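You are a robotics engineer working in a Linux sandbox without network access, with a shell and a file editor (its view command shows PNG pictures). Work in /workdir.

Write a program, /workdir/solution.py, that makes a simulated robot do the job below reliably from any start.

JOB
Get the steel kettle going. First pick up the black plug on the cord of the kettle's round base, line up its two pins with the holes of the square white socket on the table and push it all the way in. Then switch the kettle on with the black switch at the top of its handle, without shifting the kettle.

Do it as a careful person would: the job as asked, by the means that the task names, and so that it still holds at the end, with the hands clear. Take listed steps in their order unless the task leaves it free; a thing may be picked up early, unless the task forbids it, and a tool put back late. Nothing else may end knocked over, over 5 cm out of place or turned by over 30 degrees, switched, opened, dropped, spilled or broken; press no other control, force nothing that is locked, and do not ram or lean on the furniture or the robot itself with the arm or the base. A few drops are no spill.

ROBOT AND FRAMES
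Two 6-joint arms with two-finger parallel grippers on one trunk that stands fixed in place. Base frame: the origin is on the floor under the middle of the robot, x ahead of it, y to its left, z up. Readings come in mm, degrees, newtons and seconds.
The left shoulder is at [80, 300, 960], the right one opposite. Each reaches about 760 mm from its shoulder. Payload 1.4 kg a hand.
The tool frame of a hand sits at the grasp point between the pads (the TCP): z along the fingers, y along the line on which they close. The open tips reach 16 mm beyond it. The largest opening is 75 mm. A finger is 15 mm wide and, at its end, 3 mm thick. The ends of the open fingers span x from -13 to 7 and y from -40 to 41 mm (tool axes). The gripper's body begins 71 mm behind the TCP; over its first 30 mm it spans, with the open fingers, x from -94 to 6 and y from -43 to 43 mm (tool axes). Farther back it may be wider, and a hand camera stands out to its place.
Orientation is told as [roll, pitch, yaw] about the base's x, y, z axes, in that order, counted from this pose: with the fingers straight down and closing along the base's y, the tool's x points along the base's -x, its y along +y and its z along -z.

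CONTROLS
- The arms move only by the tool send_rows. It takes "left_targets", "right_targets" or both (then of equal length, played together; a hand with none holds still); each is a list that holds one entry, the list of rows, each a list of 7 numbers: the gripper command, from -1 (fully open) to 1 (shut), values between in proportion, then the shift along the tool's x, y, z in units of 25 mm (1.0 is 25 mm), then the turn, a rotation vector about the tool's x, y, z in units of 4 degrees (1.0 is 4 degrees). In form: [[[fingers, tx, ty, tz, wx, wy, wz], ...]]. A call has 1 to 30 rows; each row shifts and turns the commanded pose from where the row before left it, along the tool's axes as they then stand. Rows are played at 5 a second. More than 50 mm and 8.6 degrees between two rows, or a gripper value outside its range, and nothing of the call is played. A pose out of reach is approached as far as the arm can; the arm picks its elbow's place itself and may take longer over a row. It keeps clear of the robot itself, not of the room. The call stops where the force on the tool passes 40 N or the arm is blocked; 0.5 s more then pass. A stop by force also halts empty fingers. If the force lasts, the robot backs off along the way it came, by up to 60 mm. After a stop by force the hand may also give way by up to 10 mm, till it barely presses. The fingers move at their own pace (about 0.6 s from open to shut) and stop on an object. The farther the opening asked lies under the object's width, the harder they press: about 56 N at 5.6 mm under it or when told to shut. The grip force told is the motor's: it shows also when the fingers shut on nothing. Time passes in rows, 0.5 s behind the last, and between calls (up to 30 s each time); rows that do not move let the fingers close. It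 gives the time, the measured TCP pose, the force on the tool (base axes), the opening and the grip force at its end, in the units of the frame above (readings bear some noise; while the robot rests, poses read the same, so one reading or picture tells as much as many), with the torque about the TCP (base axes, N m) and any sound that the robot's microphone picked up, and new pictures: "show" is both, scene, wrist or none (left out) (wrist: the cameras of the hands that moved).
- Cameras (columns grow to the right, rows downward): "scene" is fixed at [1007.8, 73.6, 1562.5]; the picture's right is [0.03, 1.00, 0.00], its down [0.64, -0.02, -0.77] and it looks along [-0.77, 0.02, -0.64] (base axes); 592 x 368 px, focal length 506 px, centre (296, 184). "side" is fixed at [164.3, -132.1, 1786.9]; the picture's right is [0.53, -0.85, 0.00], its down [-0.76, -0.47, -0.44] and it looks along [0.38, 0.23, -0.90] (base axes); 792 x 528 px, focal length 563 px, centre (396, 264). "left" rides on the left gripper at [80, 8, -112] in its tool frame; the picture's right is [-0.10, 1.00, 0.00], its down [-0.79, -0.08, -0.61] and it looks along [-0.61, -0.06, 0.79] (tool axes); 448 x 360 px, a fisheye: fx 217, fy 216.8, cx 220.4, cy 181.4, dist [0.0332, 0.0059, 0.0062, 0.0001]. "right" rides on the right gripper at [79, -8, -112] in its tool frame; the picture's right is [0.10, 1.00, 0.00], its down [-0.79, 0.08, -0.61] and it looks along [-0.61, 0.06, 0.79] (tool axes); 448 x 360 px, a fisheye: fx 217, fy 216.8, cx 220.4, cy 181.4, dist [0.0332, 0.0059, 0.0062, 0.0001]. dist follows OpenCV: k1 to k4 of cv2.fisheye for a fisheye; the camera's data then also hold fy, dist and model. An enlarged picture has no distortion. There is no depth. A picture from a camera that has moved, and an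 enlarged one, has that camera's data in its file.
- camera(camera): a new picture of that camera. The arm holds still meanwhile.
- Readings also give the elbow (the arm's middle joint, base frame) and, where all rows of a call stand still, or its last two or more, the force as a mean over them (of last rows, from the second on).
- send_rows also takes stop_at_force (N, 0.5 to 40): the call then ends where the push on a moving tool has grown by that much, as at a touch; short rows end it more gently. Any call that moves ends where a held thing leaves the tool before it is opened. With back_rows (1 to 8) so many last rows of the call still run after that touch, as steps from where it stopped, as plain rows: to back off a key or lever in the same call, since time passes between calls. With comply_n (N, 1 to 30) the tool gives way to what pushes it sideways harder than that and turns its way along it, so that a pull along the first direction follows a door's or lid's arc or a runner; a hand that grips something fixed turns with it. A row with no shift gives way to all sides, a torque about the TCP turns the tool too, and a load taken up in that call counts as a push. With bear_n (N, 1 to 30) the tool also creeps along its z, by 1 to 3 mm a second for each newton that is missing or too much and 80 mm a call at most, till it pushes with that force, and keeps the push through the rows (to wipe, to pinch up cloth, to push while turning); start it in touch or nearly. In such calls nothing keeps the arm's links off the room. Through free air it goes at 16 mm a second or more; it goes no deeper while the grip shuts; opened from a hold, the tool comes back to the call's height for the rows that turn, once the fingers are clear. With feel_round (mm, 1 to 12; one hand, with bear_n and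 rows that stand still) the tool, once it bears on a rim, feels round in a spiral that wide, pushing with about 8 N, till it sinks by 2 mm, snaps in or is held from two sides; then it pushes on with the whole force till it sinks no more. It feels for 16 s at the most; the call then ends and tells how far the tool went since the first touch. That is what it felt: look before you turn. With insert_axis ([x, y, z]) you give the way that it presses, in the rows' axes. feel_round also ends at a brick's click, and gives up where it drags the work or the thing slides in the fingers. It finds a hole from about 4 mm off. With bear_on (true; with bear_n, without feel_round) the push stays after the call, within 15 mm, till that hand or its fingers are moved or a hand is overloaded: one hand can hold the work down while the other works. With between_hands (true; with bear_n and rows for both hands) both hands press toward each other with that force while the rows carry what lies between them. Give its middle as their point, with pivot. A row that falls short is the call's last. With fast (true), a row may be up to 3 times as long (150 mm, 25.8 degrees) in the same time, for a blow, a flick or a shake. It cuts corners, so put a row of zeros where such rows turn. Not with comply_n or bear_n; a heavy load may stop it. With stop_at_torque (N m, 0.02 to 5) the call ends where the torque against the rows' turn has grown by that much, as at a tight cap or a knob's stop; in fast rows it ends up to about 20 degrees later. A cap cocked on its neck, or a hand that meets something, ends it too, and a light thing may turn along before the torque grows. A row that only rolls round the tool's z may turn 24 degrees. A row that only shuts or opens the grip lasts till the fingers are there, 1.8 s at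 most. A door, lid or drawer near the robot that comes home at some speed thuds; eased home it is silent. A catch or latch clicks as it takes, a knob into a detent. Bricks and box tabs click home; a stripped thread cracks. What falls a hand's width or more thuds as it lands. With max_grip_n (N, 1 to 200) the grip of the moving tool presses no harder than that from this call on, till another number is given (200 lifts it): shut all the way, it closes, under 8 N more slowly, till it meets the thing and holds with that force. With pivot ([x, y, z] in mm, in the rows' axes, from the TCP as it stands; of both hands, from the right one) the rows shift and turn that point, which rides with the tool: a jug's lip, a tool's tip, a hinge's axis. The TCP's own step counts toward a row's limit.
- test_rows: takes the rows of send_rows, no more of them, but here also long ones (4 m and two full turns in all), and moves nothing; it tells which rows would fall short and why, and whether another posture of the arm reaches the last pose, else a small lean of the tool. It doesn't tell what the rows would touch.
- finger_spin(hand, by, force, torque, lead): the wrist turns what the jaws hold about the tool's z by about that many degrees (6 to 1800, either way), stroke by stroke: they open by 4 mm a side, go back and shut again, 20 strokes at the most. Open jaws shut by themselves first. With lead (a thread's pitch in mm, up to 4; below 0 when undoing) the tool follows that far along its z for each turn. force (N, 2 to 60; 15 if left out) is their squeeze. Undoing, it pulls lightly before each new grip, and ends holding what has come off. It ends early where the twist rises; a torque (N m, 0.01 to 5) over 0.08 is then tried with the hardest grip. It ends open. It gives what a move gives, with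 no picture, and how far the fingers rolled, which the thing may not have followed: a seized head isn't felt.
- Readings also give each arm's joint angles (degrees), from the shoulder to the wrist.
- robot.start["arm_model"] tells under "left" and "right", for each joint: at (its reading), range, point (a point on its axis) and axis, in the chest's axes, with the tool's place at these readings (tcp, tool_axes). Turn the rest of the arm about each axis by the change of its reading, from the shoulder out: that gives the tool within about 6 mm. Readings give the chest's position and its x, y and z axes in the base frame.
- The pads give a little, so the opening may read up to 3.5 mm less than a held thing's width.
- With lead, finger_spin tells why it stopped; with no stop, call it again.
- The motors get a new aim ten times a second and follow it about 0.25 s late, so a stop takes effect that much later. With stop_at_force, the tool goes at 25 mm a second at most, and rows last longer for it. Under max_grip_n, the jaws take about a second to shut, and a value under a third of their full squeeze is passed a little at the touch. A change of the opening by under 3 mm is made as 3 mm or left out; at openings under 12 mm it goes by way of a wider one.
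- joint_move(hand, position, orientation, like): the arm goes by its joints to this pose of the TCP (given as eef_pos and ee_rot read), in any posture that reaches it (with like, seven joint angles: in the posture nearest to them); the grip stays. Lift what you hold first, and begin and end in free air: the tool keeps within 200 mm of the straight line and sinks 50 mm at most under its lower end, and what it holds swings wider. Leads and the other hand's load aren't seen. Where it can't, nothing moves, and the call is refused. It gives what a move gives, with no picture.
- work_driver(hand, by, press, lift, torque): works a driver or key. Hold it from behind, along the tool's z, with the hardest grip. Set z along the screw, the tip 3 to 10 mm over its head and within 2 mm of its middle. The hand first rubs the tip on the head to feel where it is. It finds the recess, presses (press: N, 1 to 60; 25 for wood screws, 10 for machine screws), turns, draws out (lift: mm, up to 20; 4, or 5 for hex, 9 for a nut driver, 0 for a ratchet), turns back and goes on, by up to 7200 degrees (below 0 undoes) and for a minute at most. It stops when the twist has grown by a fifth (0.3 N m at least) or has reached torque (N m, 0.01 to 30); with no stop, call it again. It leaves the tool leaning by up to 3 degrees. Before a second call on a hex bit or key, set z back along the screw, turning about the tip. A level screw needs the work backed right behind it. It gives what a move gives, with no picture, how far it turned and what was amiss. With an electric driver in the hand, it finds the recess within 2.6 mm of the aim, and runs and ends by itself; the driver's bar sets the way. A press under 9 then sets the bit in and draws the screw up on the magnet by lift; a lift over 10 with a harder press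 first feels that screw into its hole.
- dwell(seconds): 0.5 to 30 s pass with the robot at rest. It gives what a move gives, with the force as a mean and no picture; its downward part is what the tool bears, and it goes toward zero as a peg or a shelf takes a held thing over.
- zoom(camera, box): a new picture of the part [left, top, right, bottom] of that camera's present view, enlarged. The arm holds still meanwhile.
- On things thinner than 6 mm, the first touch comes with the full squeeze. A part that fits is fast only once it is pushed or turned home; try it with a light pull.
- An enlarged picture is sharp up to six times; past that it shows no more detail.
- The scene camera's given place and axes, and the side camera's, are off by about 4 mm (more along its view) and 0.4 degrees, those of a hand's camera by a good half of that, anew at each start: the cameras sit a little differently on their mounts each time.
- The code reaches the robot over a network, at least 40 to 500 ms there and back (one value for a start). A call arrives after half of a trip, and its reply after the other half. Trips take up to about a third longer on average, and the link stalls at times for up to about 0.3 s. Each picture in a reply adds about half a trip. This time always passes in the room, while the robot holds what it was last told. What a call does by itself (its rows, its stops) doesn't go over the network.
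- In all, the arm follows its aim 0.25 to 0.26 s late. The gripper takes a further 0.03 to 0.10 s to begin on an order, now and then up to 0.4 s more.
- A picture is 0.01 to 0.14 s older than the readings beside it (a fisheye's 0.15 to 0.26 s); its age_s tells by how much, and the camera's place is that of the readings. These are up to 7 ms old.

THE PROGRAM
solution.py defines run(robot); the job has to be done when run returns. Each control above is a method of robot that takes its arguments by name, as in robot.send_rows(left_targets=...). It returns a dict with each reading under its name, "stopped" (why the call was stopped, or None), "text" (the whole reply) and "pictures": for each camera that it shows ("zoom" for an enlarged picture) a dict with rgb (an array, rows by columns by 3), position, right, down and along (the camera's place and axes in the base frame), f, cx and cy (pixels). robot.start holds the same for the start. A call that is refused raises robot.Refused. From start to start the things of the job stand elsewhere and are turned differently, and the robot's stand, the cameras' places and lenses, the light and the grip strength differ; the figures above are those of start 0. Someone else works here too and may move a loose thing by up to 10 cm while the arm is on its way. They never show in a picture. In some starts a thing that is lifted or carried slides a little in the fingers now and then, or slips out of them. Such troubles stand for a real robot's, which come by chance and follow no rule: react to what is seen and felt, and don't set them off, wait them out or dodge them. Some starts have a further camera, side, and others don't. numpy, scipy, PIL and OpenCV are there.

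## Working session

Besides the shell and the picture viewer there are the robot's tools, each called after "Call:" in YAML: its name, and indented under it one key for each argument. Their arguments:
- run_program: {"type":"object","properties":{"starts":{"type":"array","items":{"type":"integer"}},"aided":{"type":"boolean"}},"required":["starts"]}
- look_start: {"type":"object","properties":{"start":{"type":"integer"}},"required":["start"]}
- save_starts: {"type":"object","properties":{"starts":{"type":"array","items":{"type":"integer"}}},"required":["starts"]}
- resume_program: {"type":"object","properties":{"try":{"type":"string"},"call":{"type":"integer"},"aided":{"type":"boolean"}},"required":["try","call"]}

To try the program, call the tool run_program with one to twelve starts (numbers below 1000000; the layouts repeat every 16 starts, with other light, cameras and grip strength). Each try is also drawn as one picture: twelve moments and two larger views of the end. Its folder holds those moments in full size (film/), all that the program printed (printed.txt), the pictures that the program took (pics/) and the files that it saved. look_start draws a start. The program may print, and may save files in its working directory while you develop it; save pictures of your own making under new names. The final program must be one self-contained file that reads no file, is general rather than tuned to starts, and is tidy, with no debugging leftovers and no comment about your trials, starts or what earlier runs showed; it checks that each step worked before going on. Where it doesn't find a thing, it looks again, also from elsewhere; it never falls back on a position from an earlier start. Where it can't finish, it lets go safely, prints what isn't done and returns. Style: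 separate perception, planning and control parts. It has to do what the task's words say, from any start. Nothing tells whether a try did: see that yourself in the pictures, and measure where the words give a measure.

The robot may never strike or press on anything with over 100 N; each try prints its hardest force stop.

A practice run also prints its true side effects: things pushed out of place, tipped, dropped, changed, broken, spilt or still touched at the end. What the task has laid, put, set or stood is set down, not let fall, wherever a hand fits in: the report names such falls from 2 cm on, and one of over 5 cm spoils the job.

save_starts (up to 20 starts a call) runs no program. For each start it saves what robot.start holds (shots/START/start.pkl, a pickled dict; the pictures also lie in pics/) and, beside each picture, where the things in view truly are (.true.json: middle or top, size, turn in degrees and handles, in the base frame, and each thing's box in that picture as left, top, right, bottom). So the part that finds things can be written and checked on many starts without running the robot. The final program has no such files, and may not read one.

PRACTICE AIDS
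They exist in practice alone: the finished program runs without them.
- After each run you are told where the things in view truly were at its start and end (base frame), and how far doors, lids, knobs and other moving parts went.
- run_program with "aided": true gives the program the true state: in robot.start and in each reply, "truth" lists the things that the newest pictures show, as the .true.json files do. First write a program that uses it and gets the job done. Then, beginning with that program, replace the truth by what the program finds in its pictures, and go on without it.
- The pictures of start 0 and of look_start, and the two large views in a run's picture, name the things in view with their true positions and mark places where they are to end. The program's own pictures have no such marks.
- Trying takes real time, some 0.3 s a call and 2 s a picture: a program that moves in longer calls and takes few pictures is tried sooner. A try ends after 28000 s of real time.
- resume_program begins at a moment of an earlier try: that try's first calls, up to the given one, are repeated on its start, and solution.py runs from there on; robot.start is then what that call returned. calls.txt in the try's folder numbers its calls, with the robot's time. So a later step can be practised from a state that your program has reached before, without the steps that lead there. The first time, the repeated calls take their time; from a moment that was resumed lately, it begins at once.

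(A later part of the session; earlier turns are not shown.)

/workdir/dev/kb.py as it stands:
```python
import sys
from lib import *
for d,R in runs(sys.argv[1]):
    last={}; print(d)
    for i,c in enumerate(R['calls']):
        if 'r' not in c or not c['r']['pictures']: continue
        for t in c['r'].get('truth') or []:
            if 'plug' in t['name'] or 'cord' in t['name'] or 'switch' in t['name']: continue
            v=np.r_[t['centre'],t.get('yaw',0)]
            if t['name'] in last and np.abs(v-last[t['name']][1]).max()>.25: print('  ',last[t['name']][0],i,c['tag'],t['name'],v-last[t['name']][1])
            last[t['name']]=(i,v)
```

Call:
run_program:
  starts: [240,241,242,243,244,245,246,247]
  aided: true

```text
start 240: the program ran to its end; ended at 250 s after 158 calls; force stops 0; side effects: none; picture: runs/023_start240/film.png
truly, at the start (base frame, mm): kettle base plug middle [430.0, 157.0, 741.0], turned 32.0 degrees; socket middle [502.0, -78.0, 746.0], turned -135.0 degrees; kettle switch middle [543.0, 235.0, 922.0], turned to -0.0 degrees (shut 0.0, open 12.0); kettle lid middle [476.0, 303.0, 923.0], turned to -0.0 degrees (shut 0.0, open 85.0); teaspoon middle [288.0, 249.0, 727.0], turned -129.0 degrees; steel kettle middle [489.0, 289.0, 831.0], turned -45.0 degrees; kettle base middle [474.0, 304.0, 733.0], turned -135.0 degrees; sponge middle [237.0, 124.0, 736.0]; kettle base cord middle [465.0, 129.0, 740.0]; small purple bottle cap middle [534.0, 470.0, 786.0], turned -135.0 degrees; small purple bottle middle [534.0, 470.0, 755.0], turned -135.0 degrees; small blue stapler arm middle [668.0, 237.0, 741.0], turned to -0.0 degrees (shut 0.0, open 13.0); small blue stapler middle [668.0, 237.0, 730.0],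 turned -100.0 degrees; sugar box lid middle [633.0, 46.0, 786.0], turned -127.0 degrees; sugar box middle [633.0, 46.0, 754.0], turned -127.0 degrees
truly, at the end (base frame, mm): kettle base plug middle [502.0, -78.0, 760.0], turned -135.0 degrees; socket middle [502.0, -78.0, 746.0], turned -135.0 degrees; kettle switch middle [543.0, 235.0, 917.0], turned to 12.0 degrees (shut 0.0, open 12.0); kettle lid middle [476.0, 302.0, 923.0], turned to -0.0 degrees (shut 0.0, open 85.0); sponge middle [237.0, 124.0, 736.0]; teaspoon middle [288.0, 249.0, 727.0], turned -129.0 degrees; kettle base cord middle [452.0, 69.0, 739.0]; steel kettle middle [489.0, 288.0, 831.0], turned -45.0 degrees; kettle base middle [474.0, 303.0, 733.0], turned -135.0 degrees; sugar box lid middle [633.0, 46.0, 786.0], turned -127.0 degrees; sugar box middle [633.0, 46.0, 754.0], turned -127.0 degrees
truly, parts that move: kettle switch turns from 0 (shut) to 12 (open) degrees: -0 at the start, -0 to 12 on the way, 12 at the end; kettle lid turns from 0 (shut) to 85 (open) degrees: -0 at the start, -0 to -0 on the way, -0 at the end; small blue stapler arm turns from 0 (shut) to 13 (open) degrees: -0 at the start, -0 to -0 on the way, -0 at the end

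start 241: the program ran to its end; ended at 183 s after 116 calls; force stops 0; side effects: none; picture: runs/023_start241/film.png
truly, at the start (base frame, mm): kettle base plug middle [284.0, 132.0, 741.0], turned -74.0 degrees; socket middle [431.0, -7.0, 746.0], turned -135.0 degrees; kettle switch middle [472.0, 305.0, 922.0], turned to -0.0 degrees (shut 0.0, open 12.0); steel kettle middle [418.0, 359.0, 831.0], turned -45.0 degrees; kettle lid middle [405.0, 374.0, 923.0], turned to -0.0 degrees (shut 0.0, open 85.0); small blue stapler arm middle [598.0, 308.0, 741.0], turned to -0.0 degrees (shut 0.0, open 13.0); small blue stapler middle [598.0, 308.0, 730.0], turned -100.0 degrees; kettle base middle [403.0, 375.0, 733.0], turned -135.0 degrees; sugar box lid middle [562.0, 117.0, 786.0], turned -127.0 degrees; black mesh pen cup middle [675.0, 230.0, 769.0], turned -135.0 degrees; sugar box middle [562.0, 117.0, 754.0], turned -127.0 degrees; kettle base cord middle [331.0, 175.0, 730.0]; small pink-lidded box lid middle [700.0, 403.0, 761.0], turned -163.0 degrees; small purple bottle cap middle [463.0, 541.0, 786.0], turned -135.0 degrees; small pink-lidded box middle [700.0, 403.0, 741.0], turned -163.0 degrees; small purple bottle middle [463.0, 541.0, 755.0], turned -135.0 degrees
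truly, at the end (base frame, mm): kettle base plug middle [431.0, -7.0, 760.0], turned -135.0 degrees; socket middle [431.0, -7.0, 746.0], turned -135.0 degrees; kettle switch middle [472.0, 307.0, 917.0], turned to 12.0 degrees (shut 0.0, open 12.0); kettle lid middle [405.0, 374.0, 923.0], turned to -0.0 degrees (shut 0.0, open 85.0); kettle base cord middle [398.0, 147.0, 732.0]; sponge middle [166.0, 194.0, 736.0]; steel kettle middle [419.0, 359.0, 831.0], turned -45.0 degrees; sugar box lid middle [562.0, 117.0, 786.0], turned -127.0 degrees; teaspoon middle [218.0, 320.0, 727.0], turned -129.0 degrees; sugar box middle [562.0, 117.0, 754.0], turned -127.0 degrees; kettle base middle [403.0, 375.0, 733.0], turned -135.0 degrees; small blue stapler arm middle [598.0, 308.0, 741.0], turned to -0.0 degrees (shut 0.0, open 13.0)
truly, parts that move: kettle switch turns from 0 (shut) to 12 (open) degrees: -0 at the start, -0 to 12 on the way, 12 at the end; kettle lid turns from 0 (shut) to 85 (open) degrees: -0 at the start, -0 to -0 on the way, -0 at the end; small blue stapler arm turns from 0 (shut) to 13 (open) degrees: -0 at the start, -0 to -0 on the way, -0 at the end

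start 242: the program ran to its end; ended at 258 s after 148 calls; force stops 0; side effects: none; picture: runs/023_start242/film.png
truly, at the start (base frame, mm): kettle base plug middle [422.0, 160.0, 741.0], turned -39.0 degrees; socket middle [467.0, 28.0, 746.0], turned -135.0 degrees; kettle switch middle [508.0, 341.0, 922.0], turned to -0.0 degrees (shut 0.0, open 12.0); kettle lid middle [440.0, 409.0, 923.0], turned to -0.0 degrees (shut 0.0, open 85.0); teaspoon middle [253.0, 355.0, 727.0], turned -129.0 degrees; steel kettle middle [454.0, 395.0, 831.0], turned -45.0 degrees; sponge middle [202.0, 230.0, 736.0]; kettle base cord middle [419.0, 195.0, 730.0]; kettle base middle [438.0, 410.0, 733.0], turned -135.0 degrees; sugar box lid middle [598.0, 152.0, 786.0], turned -127.0 degrees; small purple bottle cap middle [499.0, 576.0, 786.0], turned -135.0 degrees; sugar box middle [598.0, 152.0, 754.0], turned -127.0 degrees; small blue stapler arm middle [633.0, 343.0, 741.0], turned to -0.0 degrees (shut 0.0, open 13.0); small purple bottle middle [499.0, 576.0, 755.0], turned -135.0 degrees; small blue stapler middle [633.0, 343.0, 730.0], turned -100.0 degrees; black mesh pen cup middle [711.0, 265.0, 769.0], turned -135.0 degrees
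truly, at the end (base frame, mm): kettle base plug middle [467.0, 28.0, 760.0], turned -135.0 degrees; socket middle [467.0, 28.0, 746.0], turned -135.0 degrees; kettle switch middle [507.0, 342.0, 917.0], turned to 12.0 degrees (shut 0.0, open 12.0); kettle base cord middle [415.0, 173.0, 734.0]; sponge middle [202.0, 230.0, 736.0]; kettle lid middle [441.0, 409.0, 923.0], turned to -0.0 degrees (shut 0.0, open 85.0); teaspoon middle [253.0, 355.0, 727.0], turned -129.0 degrees; sugar box lid middle [598.0, 152.0, 786.0], turned -127.0 degrees; steel kettle middle [454.0, 394.0, 831.0], turned -45.0 degrees; sugar box middle [598.0, 152.0, 754.0], turned -127.0 degrees; kettle base middle [439.0, 410.0, 733.0], turned -135.0 degrees
truly, parts that move: kettle switch turns from 0 (shut) to 12 (open) degrees: -0 at the start, -0 to 12 on the way, 12 at the end; kettle lid turns from 0 (shut) to 85 (open) degrees: -0 at the start, -0 to -0 on the way, -0 at the end; small blue stapler arm turns from 0 (shut) to 13 (open) degrees: -0 at the start, -0 to -0 on the way, -0 at the end

start 243: the program ran to its end; ended at 205 s after 122 calls; force stops 0; side effects: none; picture: runs/023_start243/film.png
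truly, at the start (base frame, mm): kettle base plug middle [282.0, 186.0, 741.0], turned 64.0 degrees; socket middle [431.0, -7.0, 746.0], turned -135.0 degrees; kettle switch middle [472.0, 305.0, 922.0], turned to -0.0 degrees (shut 0.0, open 12.0); kettle lid middle [405.0, 374.0, 923.0], turned to -0.0 degrees (shut 0.0, open 85.0); steel kettle middle [418.0, 359.0, 831.0], turned -45.0 degrees; small blue stapler arm middle [598.0, 308.0, 741.0], turned to -0.0 degrees (shut 0.0, open 13.0); kettle base middle [403.0, 375.0, 733.0], turned -135.0 degrees; small blue stapler middle [598.0, 308.0, 730.0], turned -100.0 degrees; sugar box lid middle [562.0, 117.0, 786.0], turned -127.0 degrees; kettle base cord middle [368.0, 184.0, 735.0]; black mesh pen cup middle [675.0, 230.0, 769.0], turned -135.0 degrees; sugar box middle [562.0, 117.0, 754.0], turned -127.0 degrees; small purple bottle cap middle [463.0, 541.0, 786.0], turned -135.0 degrees; small pink-lidded box lid middle [700.0, 403.0, 761.0], turned -163.0 degrees; small pink-lidded box middle [700.0, 403.0, 741.0], turned -163.0 degrees; teaspoon middle [218.0, 320.0, 727.0], turned -129.0 degrees
truly, at the end (base frame, mm): kettle base plug middle [431.0, -7.0, 760.0], turned -135.0 degrees; socket middle [431.0, -7.0, 746.0], turned -135.0 degrees; kettle switch middle [472.0, 306.0, 917.0], turned to 12.0 degrees (shut 0.0, open 12.0); kettle lid middle [405.0, 373.0, 923.0], turned to -0.0 degrees (shut 0.0, open 85.0); kettle base cord middle [379.0, 141.0, 739.0]; sponge middle [166.0, 194.0, 736.0]; steel kettle middle [419.0, 359.0, 831.0], turned -45.0 degrees; sugar box lid middle [562.0, 117.0, 786.0], turned -127.0 degrees; teaspoon middle [218.0, 320.0, 727.0], turned -129.0 degrees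; sugar box middle [562.0, 117.0, 754.0], turned -127.0 degrees; kettle base middle [403.0, 374.0, 733.0], turned -135.0 degrees; small blue stapler arm middle [598.0, 308.0, 741.0], turned to -0.0 degrees (shut 0.0, open 13.0)
truly, parts that move: kettle switch turns from 0 (shut) to 12 (open) degrees: -0 at the start, -0 to 12 on the way, 12 at the end; kettle lid turns from 0 (shut) to 85 (open) degrees: -0 at the start, -0 to -0 on the way, -0 at the end; small blue stapler arm turns from 0 (shut) to 13 (open) degrees: -0 at the start, -0 to -0 on the way, -0 at the end

start 244: the program ran to its end; ended at 195 s after 121 calls; force stops 0; side effects: none; picture: runs/023_start244/film.png
truly, at the start (base frame, mm): kettle base plug middle [357.0, 206.0, 741.0], turned 25.0 degrees; socket middle [467.0, -42.0, 746.0], turned -135.0 degrees; kettle switch middle [508.0, 270.0, 922.0], turned to -0.0 degrees (shut 0.0, open 12.0); kettle lid middle [440.0, 338.0, 923.0], turned to -0.0 degrees (shut 0.0, open 85.0); steel kettle middle [454.0, 324.0, 831.0], turned -45.0 degrees; teaspoon middle [253.0, 284.0, 727.0], turned -129.0 degrees; kettle base middle [438.0, 339.0, 733.0], turned -135.0 degrees; kettle base cord middle [396.0, 160.0, 733.0]; sponge middle [202.0, 159.0, 736.0]; small purple bottle cap middle [499.0, 506.0, 786.0], turned -135.0 degrees; small purple bottle middle [499.0, 506.0, 755.0], turned -135.0 degrees; small blue stapler arm middle [633.0, 273.0, 741.0], turned to -0.0 degrees (shut 0.0, open 13.0); small blue stapler middle [633.0, 272.0, 730.0], turned -100.0 degrees; sugar box lid middle [598.0, 81.0, 786.0], turned -127.0 degrees; sugar box middle [598.0, 81.0, 754.0], turned -127.0 degrees; black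 mesh pen cup middle [711.0, 194.0, 769.0], turned -135.0 degrees
truly, at the end (base frame, mm): kettle base plug middle [467.0, -43.0, 760.0], turned -135.0 degrees; socket middle [467.0, -42.0, 746.0], turned -135.0 degrees; kettle switch middle [507.0, 271.0, 917.0], turned to 12.0 degrees (shut 0.0, open 12.0); kettle lid middle [441.0, 338.0, 923.0], turned to -0.0 degrees (shut 0.0, open 85.0); sponge middle [202.0, 159.0, 736.0]; kettle base cord middle [413.0, 105.0, 741.0]; teaspoon middle [253.0, 284.0, 727.0], turned -129.0 degrees; steel kettle middle [454.0, 324.0, 831.0], turned -45.0 degrees; kettle base middle [438.0, 339.0, 733.0], turned -135.0 degrees; sugar box lid middle [598.0, 81.0, 786.0], turned -127.0 degrees; sugar box middle [598.0, 81.0, 754.0], turned -127.0 degrees
truly, parts that move: kettle switch turns from 0 (shut) to 12 (open) degrees: -0 at the start, -0 to 12 on the way, 12 at the end; kettle lid turns from 0 (shut) to 85 (open) degrees: -0 at the start, -0 to -0 on the way, -0 at the end; small blue stapler arm turns from 0 (shut) to 13 (open) degrees: -0 at the start, -0 to -0 on the way, -0 at the end

start 245: the program ran to its end; ended at 414 s after 260 calls; force stops 0; side effects: none; picture: runs/023_start245/film.png
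truly, at the start (base frame, mm): kettle base plug middle [391.0, 183.0, 741.0], turned 101.0 degrees; socket middle [537.0, -42.0, 746.0], turned -135.0 degrees; kettle switch middle [578.0, 270.0, 922.0], turned to -0.0 degrees (shut 0.0, open 12.0); teaspoon middle [324.0, 284.0, 727.0], turned -129.0 degrees; sponge middle [272.0, 159.0, 736.0]; kettle lid middle [511.0, 338.0, 923.0], turned to -0.0 degrees (shut 0.0, open 85.0); steel kettle middle [524.0, 324.0, 831.0], turned -45.0 degrees; kettle base middle [509.0, 339.0, 733.0], turned -135.0 degrees; kettle base cord middle [483.0, 181.0, 734.0]; small purple bottle cap middle [569.0, 506.0, 786.0], turned -135.0 degrees; small purple bottle middle [569.0, 506.0, 755.0], turned -135.0 degrees; small blue stapler arm middle [704.0, 273.0, 741.0], turned to -0.0 degrees (shut 0.0, open 13.0); small blue stapler middle [704.0, 272.0, 730.0], turned -100.0 degrees; sugar box lid middle [668.0, 81.0, 786.0], turned -127.0 degrees; sugar box middle [668.0, 81.0, 754.0], turned -127.0 degrees
truly, at the end (base frame, mm): kettle base plug middle [537.0, -42.0, 760.0], turned -135.0 degrees; socket middle [537.0, -42.0, 746.0], turned -135.0 degrees; kettle switch middle [578.0, 271.0, 917.0], turned to 12.0 degrees (shut 0.0, open 12.0); sponge middle [272.0, 159.0, 736.0]; kettle lid middle [511.0, 338.0, 923.0], turned to -0.0 degrees (shut 0.0, open 85.0); teaspoon middle [324.0, 284.0, 727.0], turned -129.0 degrees; kettle base cord middle [511.0, 116.0, 740.0]; steel kettle middle [524.0, 324.0, 831.0], turned -45.0 degrees; kettle base middle [509.0, 339.0, 733.0], turned -135.0 degrees
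truly, parts that move: kettle switch turns from 0 (shut) to 12 (open) degrees: -0 at the start, -0 to 12 on the way, 12 at the end; kettle lid turns from 0 (shut) to 85 (open) degrees: -0 at the start, -0 to -0 on the way, -0 at the end; small blue stapler arm turns from 0 (shut) to 13 (open) degrees: -0 at the start, -0 to -0 on the way, -0 at the end

start 246: the program ran to its end; ended at 171 s after 106 calls; force stops 0; side effects: none; picture: runs/023_start246/film.png
truly, at the start (base frame, mm): kettle base plug middle [425.0, -21.0, 741.0], turned 83.0 degrees; socket middle [502.0, -78.0, 746.0], turned -135.0 degrees; kettle switch middle [543.0, 235.0, 922.0], turned to -0.0 degrees (shut 0.0, open 12.0); kettle lid middle [476.0, 303.0, 923.0], turned to -0.0 degrees (shut 0.0, open 85.0); teaspoon middle [288.0, 249.0, 727.0], turned -129.0 degrees; steel kettle middle [489.0, 289.0, 831.0], turned -45.0 degrees; kettle base middle [474.0, 304.0, 733.0], turned -135.0 degrees; sponge middle [237.0, 124.0, 736.0]; kettle base cord middle [475.0, 98.0, 731.0]; small blue stapler arm middle [668.0, 237.0, 741.0], turned to -0.0 degrees (shut 0.0, open 13.0); small blue stapler middle [668.0, 237.0, 730.0], turned -100.0 degrees; sugar box lid middle [633.0, 46.0, 786.0], turned -127.0 degrees; sugar box middle [633.0, 46.0, 754.0], turned -127.0 degrees; patterned mug middle [691.0, 514.0, 763.0], turned -20.0 degrees
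truly, at the end (base frame, mm): kettle base plug middle [502.0, -78.0, 760.0], turned -135.0 degrees; socket middle [502.0, -78.0, 746.0], turned -135.0 degrees; kettle switch middle [542.0, 236.0, 917.0], turned to 12.0 degrees (shut 0.0, open 12.0); kettle lid middle [476.0, 303.0, 923.0], turned to -0.0 degrees (shut 0.0, open 85.0); sponge middle [237.0, 124.0, 736.0]; teaspoon middle [288.0, 249.0, 727.0], turned -129.0 degrees; steel kettle middle [489.0, 289.0, 831.0], turned -45.0 degrees; kettle base cord middle [451.0, 72.0, 738.0]; kettle base middle [474.0, 304.0, 733.0], turned -135.0 degrees; sugar box lid middle [633.0, 46.0, 786.0], turned -127.0 degrees; sugar box middle [633.0, 46.0, 754.0], turned -127.0 degrees
truly, parts that move: kettle switch turns from 0 (shut) to 12 (open) degrees: -0 at the start, -0 to 12 on the way, 12 at the end; kettle lid turns from 0 (shut) to 85 (open) degrees: -0 at the start, -0 to -0 on the way, -0 at the end; small blue stapler arm turns from 0 (shut) to 13 (open) degrees: -0 at the start, -0 to -0 on the way, -0 at the end

start 247: the program ran to its end; ended at 206 s after 123 calls; force stops 0; side effects: none; picture: runs/023_start247/film.png
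truly, at the start (base frame, mm): kettle base plug middle [415.0, 187.0, 741.0], turned -131.0 degrees; socket middle [467.0, -42.0, 746.0], turned -135.0 degrees; kettle switch middle [508.0, 270.0, 922.0], turned to -0.0 degrees (shut 0.0, open 12.0); kettle lid middle [440.0, 338.0, 923.0], turned to -0.0 degrees (shut 0.0, open 85.0); steel kettle middle [454.0, 324.0, 831.0], turned -45.0 degrees; teaspoon middle [253.0, 284.0, 727.0], turned -129.0 degrees; kettle base middle [438.0, 339.0, 733.0], turned -135.0 degrees; kettle base cord middle [405.0, 190.0, 729.0]; sponge middle [202.0, 159.0, 736.0]; small purple bottle cap middle [499.0, 506.0, 786.0], turned -135.0 degrees; small purple bottle middle [499.0, 506.0, 755.0], turned -135.0 degrees; small blue stapler arm middle [633.0, 273.0, 741.0], turned to -0.0 degrees (shut 0.0, open 13.0); small blue stapler middle [633.0, 272.0, 730.0], turned -100.0 degrees; sugar box lid middle [598.0, 81.0, 786.0], turned -127.0 degrees; sugar box middle [598.0, 81.0, 754.0], turned -127.0 degrees; black mesh pen cup middle [711.0, 194.0, 769.0], turned -135.0 degrees
truly, at the end (base frame, mm): kettle base plug middle [467.0, -43.0, 760.0], turned -135.0 degrees; socket middle [467.0, -42.0, 746.0], turned -135.0 degrees; kettle switch middle [507.0, 271.0, 917.0], turned to 12.0 degrees (shut 0.0, open 12.0); kettle lid middle [441.0, 338.0, 923.0], turned to -0.0 degrees (shut 0.0, open 85.0); sponge middle [202.0, 159.0, 736.0]; kettle base cord middle [421.0, 106.0, 733.0]; steel kettle middle [454.0, 324.0, 831.0], turned -45.0 degrees; teaspoon middle [253.0, 284.0, 727.0], turned -129.0 degrees; sugar box lid middle [598.0, 81.0, 786.0], turned -127.0 degrees; kettle base middle [438.0, 339.0, 733.0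], turned -135.0 degrees; sugar box middle [598.0, 81.0, 754.0], turned -127.0 degrees
truly, parts that move: kettle switch turns from 0 (shut) to 12 (open) degrees: -0 at the start, -0 to 12 on the way, 12 at the end; kettle lid turns from 0 (shut) to 85 (open) degrees: -0 at the start, -0 to -0 on the way, -0 at the end; small blue stapler arm turns from 0 (shut) to 13 (open) degrees: -0 at the start, -0 to -0 on the way, -0 at the end
```

```bash
cd /workdir/dev && python sm.py '023_*'; python kb.py '023_*'
```

```text
023_start240 | cal 4 | cal 7 | cand T v0.86 v0.92 | [38]G -48 lean 30 tilt 3 cord -57 | held 53.1 | [49]X there is no room to carry the plug. | carried -57 | cand T v0.84 v0.89 | [74]G -48 lean 33 tilt 2 cord -56 | held 52.9 | carried 135 | pecks 2 | push 20 snap sight [0.3 -0.4 -19.3] [-0.9 -0.7 -1.3] | inspect 0.89 [0.1 -0.1 0.1] | land [1. 0.3 -0.1] | press 9 | [156]DONE | cpu 30.023032645
023_start241 | cal 4 | cal 7 | cand T v0.89 v0.86 | [38]G 0 lean 6 tilt 2 cord -166 | held 35.4 | carried 134 | pecks 1 | push 20 snap sight [-0.1 -0.5 -19.1] [-0.7 0.4 -0.1] | inspect 0.96 [-0. -0.1 -0.1] | land [0.8 1.3 -3.1] | press 7 | [114]DONE | cpu 10.592391678
023_start242 | cal 4 | cal 7 | cand T v0.92 v0.88 | [38]G 0 lean 24 tilt 2 cord -129 | held 35.7 | [50]X stopped in row 19 (left hand): the held thing left the tool; the commanded pose is now the measured one. | cand T v0.9 v0.86 | [71]G 0 lean 24 tilt 2 cord -128 | held 35.7 | carried 135 | pecks 1 | push 20 snap sight [0.3 0. -19.5] [-0.2 -0.4 -0.1] | inspect 0.88 [-0.1 0. 0.3] | land [0.6 0.1 -2.1] | press 5 | [146]DONE | cpu 16.326388254999998
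023_start243 | cal 4 | cal 7 | cand T v0.91 v0.87 | [38]G -90 lean 21 tilt 1 cord -26 | held 39.4 | carried 135 | pecks 3 | push 20 snap sight [2.3 0. -19.7] [0.4 -1.4 -0.4] | inspect 0.88 [0.4 0.4 -0.2] | land [-0.1 0.9 -3.6] | press 7 | [120]DONE | cpu 10.892269498000001
023_start244 | cal 7 | cal 10 | cand T v0.91 v0.95 | [44]G -48 lean 30 tilt 4 cord -65 | held 53.1 | carried 135 | pecks 1 | push 24 snap sight [-0.1 -0.7 -19.2] [-0.8 -0.6 -1. ] | inspect 0.97 [0. -0. -0.3] | land [0.4 -0.2 -1.3] | press 5 | [119]DONE | cpu 11.271835136
023_start245 | cal 6 | cal 9 | cand T v0.81 v0.91 | [42]G -180 lean 24 tilt 0 cord 12 | held 35.4 | [56]X stopped in row 6 (left hand): the held thing left the tool; the commanded pose is now the measured one. | cand T v0.78 v0.88 | [77]G -180 lean 24 tilt 2 cord 8 | held 35.4 | carried 54 | cand T v0.87 v0.85 | [114]G 0 lean 27 tilt 3 cord 56 | held 35.4 | [126]X stopped in row 8 (left hand): the held thing left the tool; the commanded pose is now the measured one. | cand T v0.87 v0.84 | [147]G 0 lean 27 tilt 2 cord 45 | held 35.4 | carried 136 | pecks 1 | push 20 snap sight [0.1 1.1 -20.1] [0.1 0.3 -0.1] | inspect 0.84 [-0.1 0.2 -0.6] | land [0.2 0.3 -2. ] | press 11 | land [1.1 -0.3 0.3] | press 2 | [258]DONE | cpu 56.288758117
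023_start246 | cal 4 | cal 7 | cand T v0.92 v0.91 | [38]G 48 lean 30 tilt 1 cord -7 | held 52.7 | carried 135 | pecks 1 | push 20 snap sight [0.7 -0.4 -18.9] [-0. -0.3 0.9] | inspect 0.93 [0.1 -0.3 0.1] | land [-0.3 1. -4. ] | press 2 | [104]DONE | cpu 11.153491138
023_start247 | cal 5 | cal 8 | cand T v0.88 v0.86 | [40]G 0 lean 24 tilt 1 cord 138 | held 35.1 | carried 135 | pecks 3 | push 20 snap sight [-0. -0.1 -19.2] [-0.3 0.4 0. ] | inspect 0.94 [0.1 -0.6 1. ] | land [-0.8 -1. -3.3] | press 7 | [121]DONE | cpu 11.117195629000001
023_start240
   85 89 carry steel kettle [ 0. -1.  0.  0.]
   105 107 push kettle base [ 0. -1.  0.  0.]
   109 120 free kettle lid [ 0. -1.  0.  0.]
023_start241
   94 98 switch steel kettle [1. 0. 0. 0.]
023_start242
   83 86 carry kettle lid [1. 0. 0. 0.]
   128 132 switch steel kettle [ 0. -1.  0.  0.]
   138 145 lamp kettle base [1. 0. 0. 0.]
023_start243
   46 51 carry kettle base [ 0. -1.  0.  0.]
   53 56 peck kettle lid [ 0. -1.  0.  0.]
   100 104 switch steel kettle [1. 0. 0. 0.]
023_start244
   56 58 peck kettle lid [1. 0. 0. 0.]
023_start245
   166 168 push steel kettle [1. 0. 0. 0.]
   215 217 switch steel kettle [-1.  0.  0.  0.]
023_start246
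023_start247
   48 50 carry kettle lid [1. 0. 0. 0.]
   100 105 switch kettle base [1. 0. 0. 0.]
   111 113 switch kettle base [-1.  0.  0.  0.]
```

Call:
run_program:
  starts: [248,249,250,251,252,253,254,255]
  aided: true

```text
start 248: the program ran to its end; ended at 210 s after 118 calls; force stops 0; side effects: none; picture: runs/024_start248/film.png
truly, at the start (base frame, mm): kettle base plug middle [325.0, 227.0, 741.0], turned -177.0 degrees; socket middle [467.0, -42.0, 746.0], turned -135.0 degrees; kettle switch middle [508.0, 270.0, 922.0], turned to -0.0 degrees (shut 0.0, open 12.0); kettle lid middle [440.0, 338.0, 923.0], turned to -0.0 degrees (shut 0.0, open 85.0); steel kettle middle [454.0, 324.0, 831.0], turned -45.0 degrees; teaspoon middle [253.0, 284.0, 727.0], turned -129.0 degrees; kettle base cord middle [367.0, 209.0, 732.0]; kettle base middle [438.0, 339.0, 733.0], turned -135.0 degrees; sponge middle [202.0, 159.0, 736.0]; small purple bottle cap middle [499.0, 506.0, 786.0], turned -135.0 degrees; small purple bottle middle [499.0, 506.0, 755.0], turned -135.0 degrees; small blue stapler arm middle [633.0, 273.0, 741.0], turned to -0.0 degrees (shut 0.0, open 13.0); small blue stapler middle [633.0, 272.0, 730.0], turned -100.0 degrees; sugar box lid middle [598.0, 81.0, 786.0], turned -127.0 degrees; sugar box middle [598.0, 81.0, 754.0], turned -127.0 degrees; black mesh pen cup middle [711.0, 194.0, 769.0], turned -135.0 degrees
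truly, at the end (base frame, mm): kettle base plug middle [467.0, -42.0, 760.0], turned -135.0 degrees; socket middle [467.0, -42.0, 746.0], turned -135.0 degrees; kettle switch middle [507.0, 271.0, 917.0], turned to 12.0 degrees (shut 0.0, open 12.0); kettle lid middle [441.0, 338.0, 923.0], turned to -0.0 degrees (shut 0.0, open 85.0); sponge middle [202.0, 159.0, 736.0]; kettle base cord middle [435.0, 112.0, 732.0]; steel kettle middle [454.0, 324.0, 831.0], turned -45.0 degrees; teaspoon middle [253.0, 284.0, 727.0], turned -129.0 degrees; sugar box lid middle [598.0, 81.0, 786.0], turned -127.0 degrees; kettle base middle [439.0, 339.0, 733.0], turned -135.0 degrees; sugar box middle [598.0, 81.0, 754.0], turned -127.0 degrees
truly, parts that move: kettle switch turns from 0 (shut) to 12 (open) degrees: -0 at the start, -0 to 12 on the way, 12 at the end; kettle lid turns from 0 (shut) to 85 (open) degrees: -0 at the start, -0 to -0 on the way, -0 at the end; small blue stapler arm turns from 0 (shut) to 13 (open) degrees: -0 at the start, -0 to -0 on the way, -0 at the end

start 249: the program ran to its end; ended at 301 s after 206 calls; force stops 0; side effects: none; picture: runs/024_start249/film.png
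truly, at the start (base frame, mm): kettle base plug middle [362.0, 243.0, 741.0], turned -33.0 degrees; socket middle [467.0, -42.0, 746.0], turned -135.0 degrees; kettle switch middle [508.0, 270.0, 922.0], turned to -0.0 degrees (shut 0.0, open 12.0); kettle lid middle [440.0, 338.0, 923.0], turned to -0.0 degrees (shut 0.0, open 85.0); steel kettle middle [454.0, 324.0, 831.0], turned -45.0 degrees; teaspoon middle [253.0, 284.0, 727.0], turned -129.0 degrees; kettle base cord middle [355.0, 180.0, 749.0]; kettle base middle [438.0, 339.0, 733.0], turned -135.0 degrees; sponge middle [202.0, 159.0, 736.0]; small purple bottle cap middle [499.0, 506.0, 786.0], turned -135.0 degrees; small purple bottle middle [499.0, 506.0, 755.0], turned -135.0 degrees; small blue stapler arm middle [633.0, 273.0, 741.0], turned to -0.0 degrees (shut 0.0, open 13.0); small blue stapler middle [633.0, 272.0, 730.0], turned -100.0 degrees; sugar box lid middle [598.0, 81.0, 786.0], turned -127.0 degrees; sugar box middle [598.0, 81.0, 754.0], turned -127.0 degrees; black mesh pen cup middle [711.0, 194.0, 769.0], turned -135.0 degrees
truly, at the end (base frame, mm): kettle base plug middle [467.0, -42.0, 760.0], turned -135.0 degrees; socket middle [467.0, -42.0, 746.0], turned -135.0 degrees; kettle switch middle [508.0, 271.0, 917.0], turned to 12.0 degrees (shut 0.0, open 12.0); kettle lid middle [441.0, 338.0, 923.0], turned to -0.0 degrees (shut 0.0, open 85.0); sponge middle [202.0, 159.0, 736.0]; kettle base cord middle [412.0, 103.0, 739.0]; teaspoon middle [253.0, 284.0, 727.0], turned -129.0 degrees; steel kettle middle [454.0, 323.0, 831.0], turned -44.0 degrees; kettle base middle [439.0, 338.0, 733.0], turned -134.0 degrees; sugar box lid middle [598.0, 81.0, 786.0],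 turned -127.0 degrees; sugar box middle [598.0, 81.0, 754.0], turned -127.0 degrees
truly, parts that move: kettle switch turns from 0 (shut) to 12 (open) degrees: -0 at the start, -0 to 12 on the way, 12 at the end; kettle lid turns from 0 (shut) to 85 (open) degrees: -0 at the start, -0 to -0 on the way, -0 at the end; small blue stapler arm turns from 0 (shut) to 13 (open) degrees: -0 at the start, -0 to -0 on the way, -0 at the end

start 250: the program ran to its end; ended at 168 s after 117 calls; force stops 0; side effects: none; picture: runs/024_start250/film.png
truly, at the start (base frame, mm): kettle base plug middle [336.0, 227.0, 741.0], turned -86.0 degrees; socket middle [431.0, -7.0, 746.0], turned -135.0 degrees; kettle switch middle [472.0, 305.0, 922.0], turned to -0.0 degrees (shut 0.0, open 12.0); kettle lid middle [405.0, 374.0, 923.0], turned to -0.0 degrees (shut 0.0, open 85.0); steel kettle middle [418.0, 359.0, 831.0], turned -45.0 degrees; small blue stapler arm middle [598.0, 308.0, 741.0], turned to -0.0 degrees (shut 0.0, open 13.0); small blue stapler middle [598.0, 308.0, 730.0], turned -100.0 degrees; kettle base middle [403.0, 375.0, 733.0], turned -135.0 degrees; sugar box lid middle [562.0, 117.0, 786.0], turned -127.0 degrees; black mesh pen cup middle [675.0, 230.0, 769.0], turned -135.0 degrees; kettle base cord middle [346.0, 208.0, 729.0]; sugar box middle [562.0, 117.0, 754.0], turned -127.0 degrees; small pink-lidded box lid middle [700.0, 403.0, 761.0], turned -163.0 degrees; small pink-lidded box middle [700.0, 403.0, 741.0], turned -163.0 degrees; patterned mug middle [620.0, 585.0, 763.0], turned -20.0 degrees; teaspoon middle [218.0, 320.0, 727.0], turned -129.0 degrees
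truly, at the end (base frame, mm): kettle base plug middle [431.0, -7.0, 760.0], turned -135.0 degrees; socket middle [431.0, -7.0, 746.0], turned -135.0 degrees; kettle switch middle [472.0, 306.0, 917.0], turned to 12.0 degrees (shut 0.0, open 12.0); kettle lid middle [405.0, 373.0, 923.0], turned to -0.0 degrees (shut 0.0, open 85.0); kettle base cord middle [385.0, 141.0, 733.0]; sponge middle [166.0, 194.0, 736.0]; steel kettle middle [419.0, 359.0, 831.0], turned -45.0 degrees; sugar box lid middle [562.0, 117.0, 786.0], turned -127.0 degrees; teaspoon middle [218.0, 320.0, 727.0], turned -129.0 degrees; sugar box middle [562.0, 117.0, 754.0], turned -127.0 degrees; kettle base middle [403.0, 374.0, 733.0], turned -135.0 degrees
truly, parts that move: kettle switch turns from 0 (shut) to 12 (open) degrees: -0 at the start, -0 to 12 on the way, 12 at the end; kettle lid turns from 0 (shut) to 85 (open) degrees: -0 at the start, -0 to -0 on the way, -0 at the end; small blue stapler arm turns from 0 (shut) to 13 (open) degrees: -0 at the start, -0 to -0 on the way, -0 at the end

start 251: the program ran to its end; ended at 219 s after 122 calls; force stops 0; side effects: none; picture: runs/024_start251/film.png
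truly, at the start (base frame, mm): kettle base plug middle [368.0, 229.0, 741.0], turned -17.0 degrees; socket middle [467.0, -42.0, 746.0], turned -135.0 degrees; kettle switch middle [508.0, 270.0, 922.0], turned to -0.0 degrees (shut 0.0, open 12.0); kettle lid middle [440.0, 338.0, 923.0], turned to -0.0 degrees (shut 0.0, open 85.0); steel kettle middle [454.0, 324.0, 831.0], turned -45.0 degrees; teaspoon middle [253.0, 284.0, 727.0], turned -129.0 degrees; kettle base cord middle [379.0, 168.0, 744.0]; kettle base middle [438.0, 339.0, 733.0], turned -135.0 degrees; sponge middle [202.0, 159.0, 736.0]; small purple bottle cap middle [499.0, 506.0, 786.0], turned -135.0 degrees; small purple bottle middle [499.0, 506.0, 755.0], turned -135.0 degrees; small blue stapler arm middle [633.0, 273.0, 741.0], turned to -0.0 degrees (shut 0.0, open 13.0); small blue stapler middle [633.0, 272.0, 730.0], turned -100.0 degrees; sugar box lid middle [598.0, 81.0, 786.0], turned -127.0 degrees; sugar box middle [598.0, 81.0, 754.0], turned -127.0 degrees; black mesh pen cup middle [711.0, 194.0, 769.0], turned -135.0 degrees
truly, at the end (base frame, mm): kettle base plug middle [467.0, -42.0, 760.0], turned -135.0 degrees; socket middle [467.0, -42.0, 746.0], turned -135.0 degrees; kettle switch middle [507.0, 271.0, 917.0], turned to 12.0 degrees (shut 0.0, open 12.0); kettle lid middle [441.0, 337.0, 923.0], turned to -0.0 degrees (shut 0.0, open 85.0); sponge middle [202.0, 159.0, 736.0]; kettle base cord middle [412.0, 103.0, 739.0]; teaspoon middle [253.0, 284.0, 727.0], turned -129.0 degrees; steel kettle middle [454.0, 323.0, 831.0], turned -44.0 degrees; sugar box lid middle [598.0, 81.0, 786.0], turned -127.0 degrees; kettle base middle [438.0, 338.0, 733.0],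 turned -134.0 degrees; sugar box middle [598.0, 81.0, 754.0], turned -127.0 degrees
truly, parts that move: kettle switch turns from 0 (shut) to 12 (open) degrees: -0 at the start, -0 to 12 on the way, 12 at the end; kettle lid turns from 0 (shut) to 85 (open) degrees: -0 at the start, -0 to -0 on the way, -0 at the end; small blue stapler arm turns from 0 (shut) to 13 (open) degrees: -0 at the start, -0 to -0 on the way, -0 at the end

start 252: the program ran to its end; ended at 191 s after 122 calls; force stops 0; side effects: none; picture: runs/024_start252/film.png
truly, at the start (base frame, mm): kettle base plug middle [402.0, 48.0, 741.0], turned 133.0 degrees; socket middle [467.0, -42.0, 746.0], turned -135.0 degrees; kettle switch middle [508.0, 270.0, 922.0], turned to -0.0 degrees (shut 0.0, open 12.0); kettle lid middle [440.0, 338.0, 923.0], turned to -0.0 degrees (shut 0.0, open 85.0); steel kettle middle [454.0, 324.0, 831.0], turned -45.0 degrees; teaspoon middle [253.0, 284.0, 727.0], turned -129.0 degrees; kettle base middle [438.0, 339.0, 733.0], turned -135.0 degrees; sponge middle [202.0, 159.0, 736.0]; kettle base cord middle [462.0, 171.0, 733.0]; small purple bottle cap middle [499.0, 506.0, 786.0], turned -135.0 degrees; small purple bottle middle [499.0, 506.0, 755.0], turned -135.0 degrees; small blue stapler arm middle [633.0, 273.0, 741.0], turned to -0.0 degrees (shut 0.0, open 13.0); small blue stapler middle [633.0, 272.0, 730.0], turned -100.0 degrees; sugar box lid middle [598.0, 81.0, 786.0], turned -127.0 degrees; sugar box middle [598.0, 81.0, 754.0], turned -127.0 degrees; black mesh pen cup middle [711.0, 194.0, 769.0], turned -135.0 degrees
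truly, at the end (base frame, mm): kettle base plug middle [467.0, -43.0, 760.0], turned -135.0 degrees; socket middle [467.0, -42.0, 746.0], turned -135.0 degrees; kettle switch middle [506.0, 271.0, 917.0], turned to 12.0 degrees (shut 0.0, open 12.0); kettle lid middle [440.0, 338.0, 923.0], turned to -0.0 degrees (shut 0.0, open 85.0); sponge middle [202.0, 159.0, 736.0]; kettle base cord middle [441.0, 128.0, 745.0]; teaspoon middle [253.0, 284.0, 727.0], turned -129.0 degrees; steel kettle middle [454.0, 324.0, 831.0], turned -45.0 degrees; kettle base middle [438.0, 339.0, 733.0], turned -135.0 degrees; sugar box lid middle [598.0, 81.0, 786.0], turned -127.0 degrees; sugar box middle [598.0, 81.0, 754.0], turned -127.0 degrees
truly, parts that move: kettle switch turns from 0 (shut) to 12 (open) degrees: -0 at the start, -0 to 12 on the way, 12 at the end; kettle lid turns from 0 (shut) to 85 (open) degrees: -0 at the start, -0 to -0 on the way, -0 at the end; small blue stapler arm turns from 0 (shut) to 13 (open) degrees: -0 at the start, -0 to -0 on the way, -0 at the end

start 253: the program ran to its end; ended at 183 s after 105 calls; force stops 0; side effects: none; picture: runs/024_start253/film.png
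truly, at the start (base frame, mm): kettle base plug middle [293.0, 193.0, 741.0], turned -151.0 degrees; socket middle [431.0, -7.0, 746.0], turned -135.0 degrees; kettle switch middle [472.0, 305.0, 922.0], turned to -0.0 degrees (shut 0.0, open 12.0); kettle lid middle [405.0, 374.0, 923.0], turned to -0.0 degrees (shut 0.0, open 85.0); steel kettle middle [418.0, 359.0, 831.0], turned -45.0 degrees; small blue stapler arm middle [598.0, 308.0, 741.0], turned to -0.0 degrees (shut 0.0, open 13.0); small blue stapler middle [598.0, 308.0, 730.0], turned -100.0 degrees; kettle base middle [403.0, 375.0, 733.0], turned -135.0 degrees; sugar box lid middle [562.0, 117.0, 786.0], turned -127.0 degrees; kettle base cord middle [342.0, 216.0, 730.0]; black mesh pen cup middle [675.0, 230.0, 769.0], turned -135.0 degrees; sugar box middle [562.0, 117.0, 754.0], turned -127.0 degrees; small pink-lidded box lid middle [700.0, 403.0, 761.0], turned -163.0 degrees; small pink-lidded box middle [700.0, 403.0, 741.0], turned -163.0 degrees; teaspoon middle [218.0, 320.0, 727.0], turned -129.0 degrees; patterned mug middle [620.0, 585.0, 763.0], turned -20.0 degrees
truly, at the end (base frame, mm): kettle base plug middle [431.0, -7.0, 760.0], turned -135.0 degrees; socket middle [431.0, -7.0, 746.0], turned -135.0 degrees; kettle switch middle [472.0, 306.0, 917.0], turned to 12.0 degrees (shut 0.0, open 12.0); kettle lid middle [405.0, 374.0, 923.0], turned to -0.0 degrees (shut 0.0, open 85.0); kettle base cord middle [400.0, 147.0, 733.0]; sponge middle [166.0, 194.0, 736.0]; steel kettle middle [419.0, 359.0, 831.0], turned -45.0 degrees; sugar box lid middle [562.0, 117.0, 786.0], turned -127.0 degrees; teaspoon middle [218.0, 320.0, 727.0], turned -129.0 degrees; sugar box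 middle [562.0, 117.0, 754.0], turned -127.0 degrees; kettle base middle [403.0, 375.0, 733.0], turned -135.0 degrees; small blue stapler arm middle [598.0, 308.0, 741.0], turned to -0.0 degrees (shut 0.0, open 13.0); small blue stapler middle [598.0, 308.0, 730.0], turned -100.0 degrees
truly, parts that move: kettle switch turns from 0 (shut) to 12 (open) degrees: -0 at the start, -0 to 12 on the way, 12 at the end; kettle lid turns from 0 (shut) to 85 (open) degrees: -0 at the start, -0 to -0 on the way, -0 at the end; small blue stapler arm turns from 0 (shut) to 13 (open) degrees: -0 at the start, -0 to -0 on the way, -0 at the end

start 254: the program ran to its end; ended at 276 s after 170 calls; force stops 0; side effects: none; picture: runs/024_start254/film.png
truly, at the start (base frame, mm): kettle base plug middle [394.0, 184.0, 741.0], turned 70.0 degrees; socket middle [502.0, -7.0, 746.0], turned -135.0 degrees; kettle switch middle [543.0, 305.0, 922.0], turned to -0.0 degrees (shut 0.0, open 12.0); teaspoon middle [288.0, 320.0, 727.0], turned -129.0 degrees; kettle lid middle [476.0, 374.0, 923.0], turned to -0.0 degrees (shut 0.0, open 85.0); sponge middle [237.0, 194.0, 736.0]; steel kettle middle [489.0, 359.0, 831.0], turned -45.0 degrees; kettle base middle [474.0, 375.0, 733.0], turned -135.0 degrees; kettle base cord middle [464.0, 192.0, 733.0]; small purple bottle cap middle [534.0, 541.0, 786.0], turned -135.0 degrees; small purple bottle middle [534.0, 541.0, 755.0], turned -135.0 degrees; sugar box lid middle [633.0, 117.0, 786.0], turned -127.0 degrees; small blue stapler arm middle [668.0, 308.0, 741.0], turned to -0.0 degrees (shut 0.0, open 13.0); small blue stapler middle [668.0, 308.0, 730.0], turned -100.0 degrees; sugar box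 middle [633.0, 117.0, 754.0], turned -127.0 degrees
truly, at the end (base frame, mm): kettle base plug middle [502.0, -7.0, 760.0], turned -135.0 degrees; socket middle [502.0, -7.0, 746.0], turned -135.0 degrees; kettle switch middle [542.0, 306.0, 917.0], turned to 12.0 degrees (shut 0.0, open 12.0); sponge middle [237.0, 194.0, 736.0]; kettle lid middle [476.0, 374.0, 923.0], turned to -0.0 degrees (shut 0.0, open 85.0); kettle base cord middle [473.0, 152.0, 755.0]; teaspoon middle [288.0, 320.0, 727.0], turned -129.0 degrees; steel kettle middle [489.0, 359.0, 831.0], turned -45.0 degrees; sugar box lid middle [633.0, 117.0, 786.0], turned -127.0 degrees; kettle base middle [474.0, 375.0, 733.0], turned -135.0 degrees; sugar box middle [633.0, 117.0, 754.0], turned -127.0 degrees
truly, parts that move: kettle switch turns from 0 (shut) to 12 (open) degrees: -0 at the start, -0 to 12 on the way, 12 at the end; kettle lid turns from 0 (shut) to 85 (open) degrees: -0 at the start, -0 to -0 on the way, -0 at the end; small blue stapler arm turns from 0 (shut) to 13 (open) degrees: -0 at the start, -0 to -0 on the way, -0 at the end

start 255: the program ran to its end; ended at 210 s after 108 calls; force stops 0; side effects: none; picture: runs/024_start255/film.png
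truly, at the start (base frame, mm): kettle base plug middle [326.0, 87.0, 741.0], turned 45.0 degrees; socket middle [431.0, -7.0, 746.0], turned -135.0 degrees; kettle switch middle [472.0, 305.0, 922.0], turned to -0.0 degrees (shut 0.0, open 12.0); steel kettle middle [418.0, 359.0, 831.0], turned -45.0 degrees; kettle lid middle [405.0, 374.0, 923.0], turned to -0.0 degrees (shut 0.0, open 85.0); small blue stapler arm middle [598.0, 308.0, 741.0], turned to -0.0 degrees (shut 0.0, open 13.0); small blue stapler middle [598.0, 308.0, 730.0], turned -100.0 degrees; kettle base middle [403.0, 375.0, 733.0], turned -135.0 degrees; sugar box lid middle [562.0, 117.0, 786.0], turned -127.0 degrees; kettle base cord middle [393.0, 163.0, 730.0]; black mesh pen cup middle [675.0, 230.0, 769.0], turned -135.0 degrees; sugar box middle [562.0, 117.0, 754.0], turned -127.0 degrees; small pink-lidded box lid middle [700.0, 403.0, 761.0], turned -163.0 degrees; small purple bottle cap middle [463.0, 541.0, 786.0], turned -135.0 degrees; small pink-lidded box middle [700.0, 403.0, 741.0], turned -163.0 degrees; teaspoon middle [218.0, 320.0, 727.0], turned -129.0 degrees
truly, at the end (base frame, mm): kettle base plug middle [431.0, -7.0, 760.0], turned -135.0 degrees; socket middle [431.0, -7.0, 746.0], turned -135.0 degrees; kettle switch middle [471.0, 306.0, 917.0], turned to 12.0 degrees (shut 0.0, open 12.0); kettle lid middle [405.0, 374.0, 923.0], turned to -0.0 degrees (shut 0.0, open 85.0); kettle base cord middle [382.0, 140.0, 735.0]; sponge middle [166.0, 194.0, 736.0]; steel kettle middle [418.0, 359.0, 831.0], turned -45.0 degrees; sugar box lid middle [562.0, 117.0, 786.0], turned -127.0 degrees; teaspoon middle [218.0, 320.0, 727.0], turned -129.0 degrees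; sugar box middle [562.0, 117.0, 754.0], turned -127.0 degrees; kettle base middle [403.0, 375.0, 733.0], turned -135.0 degrees; small blue stapler arm middle [598.0, 308.0, 741.0], turned to -0.0 degrees (shut 0.0, open 13.0)
truly, parts that move: kettle switch turns from 0 (shut) to 12 (open) degrees: -0 at the start, -0 to 12 on the way, 12 at the end; kettle lid turns from 0 (shut) to 85 (open) degrees: -0 at the start, -0 to -0 on the way, -0 at the end; small blue stapler arm turns from 0 (shut) to 13 (open) degrees: -0 at the start, -0 to -0 on the way, -0 at the end
```

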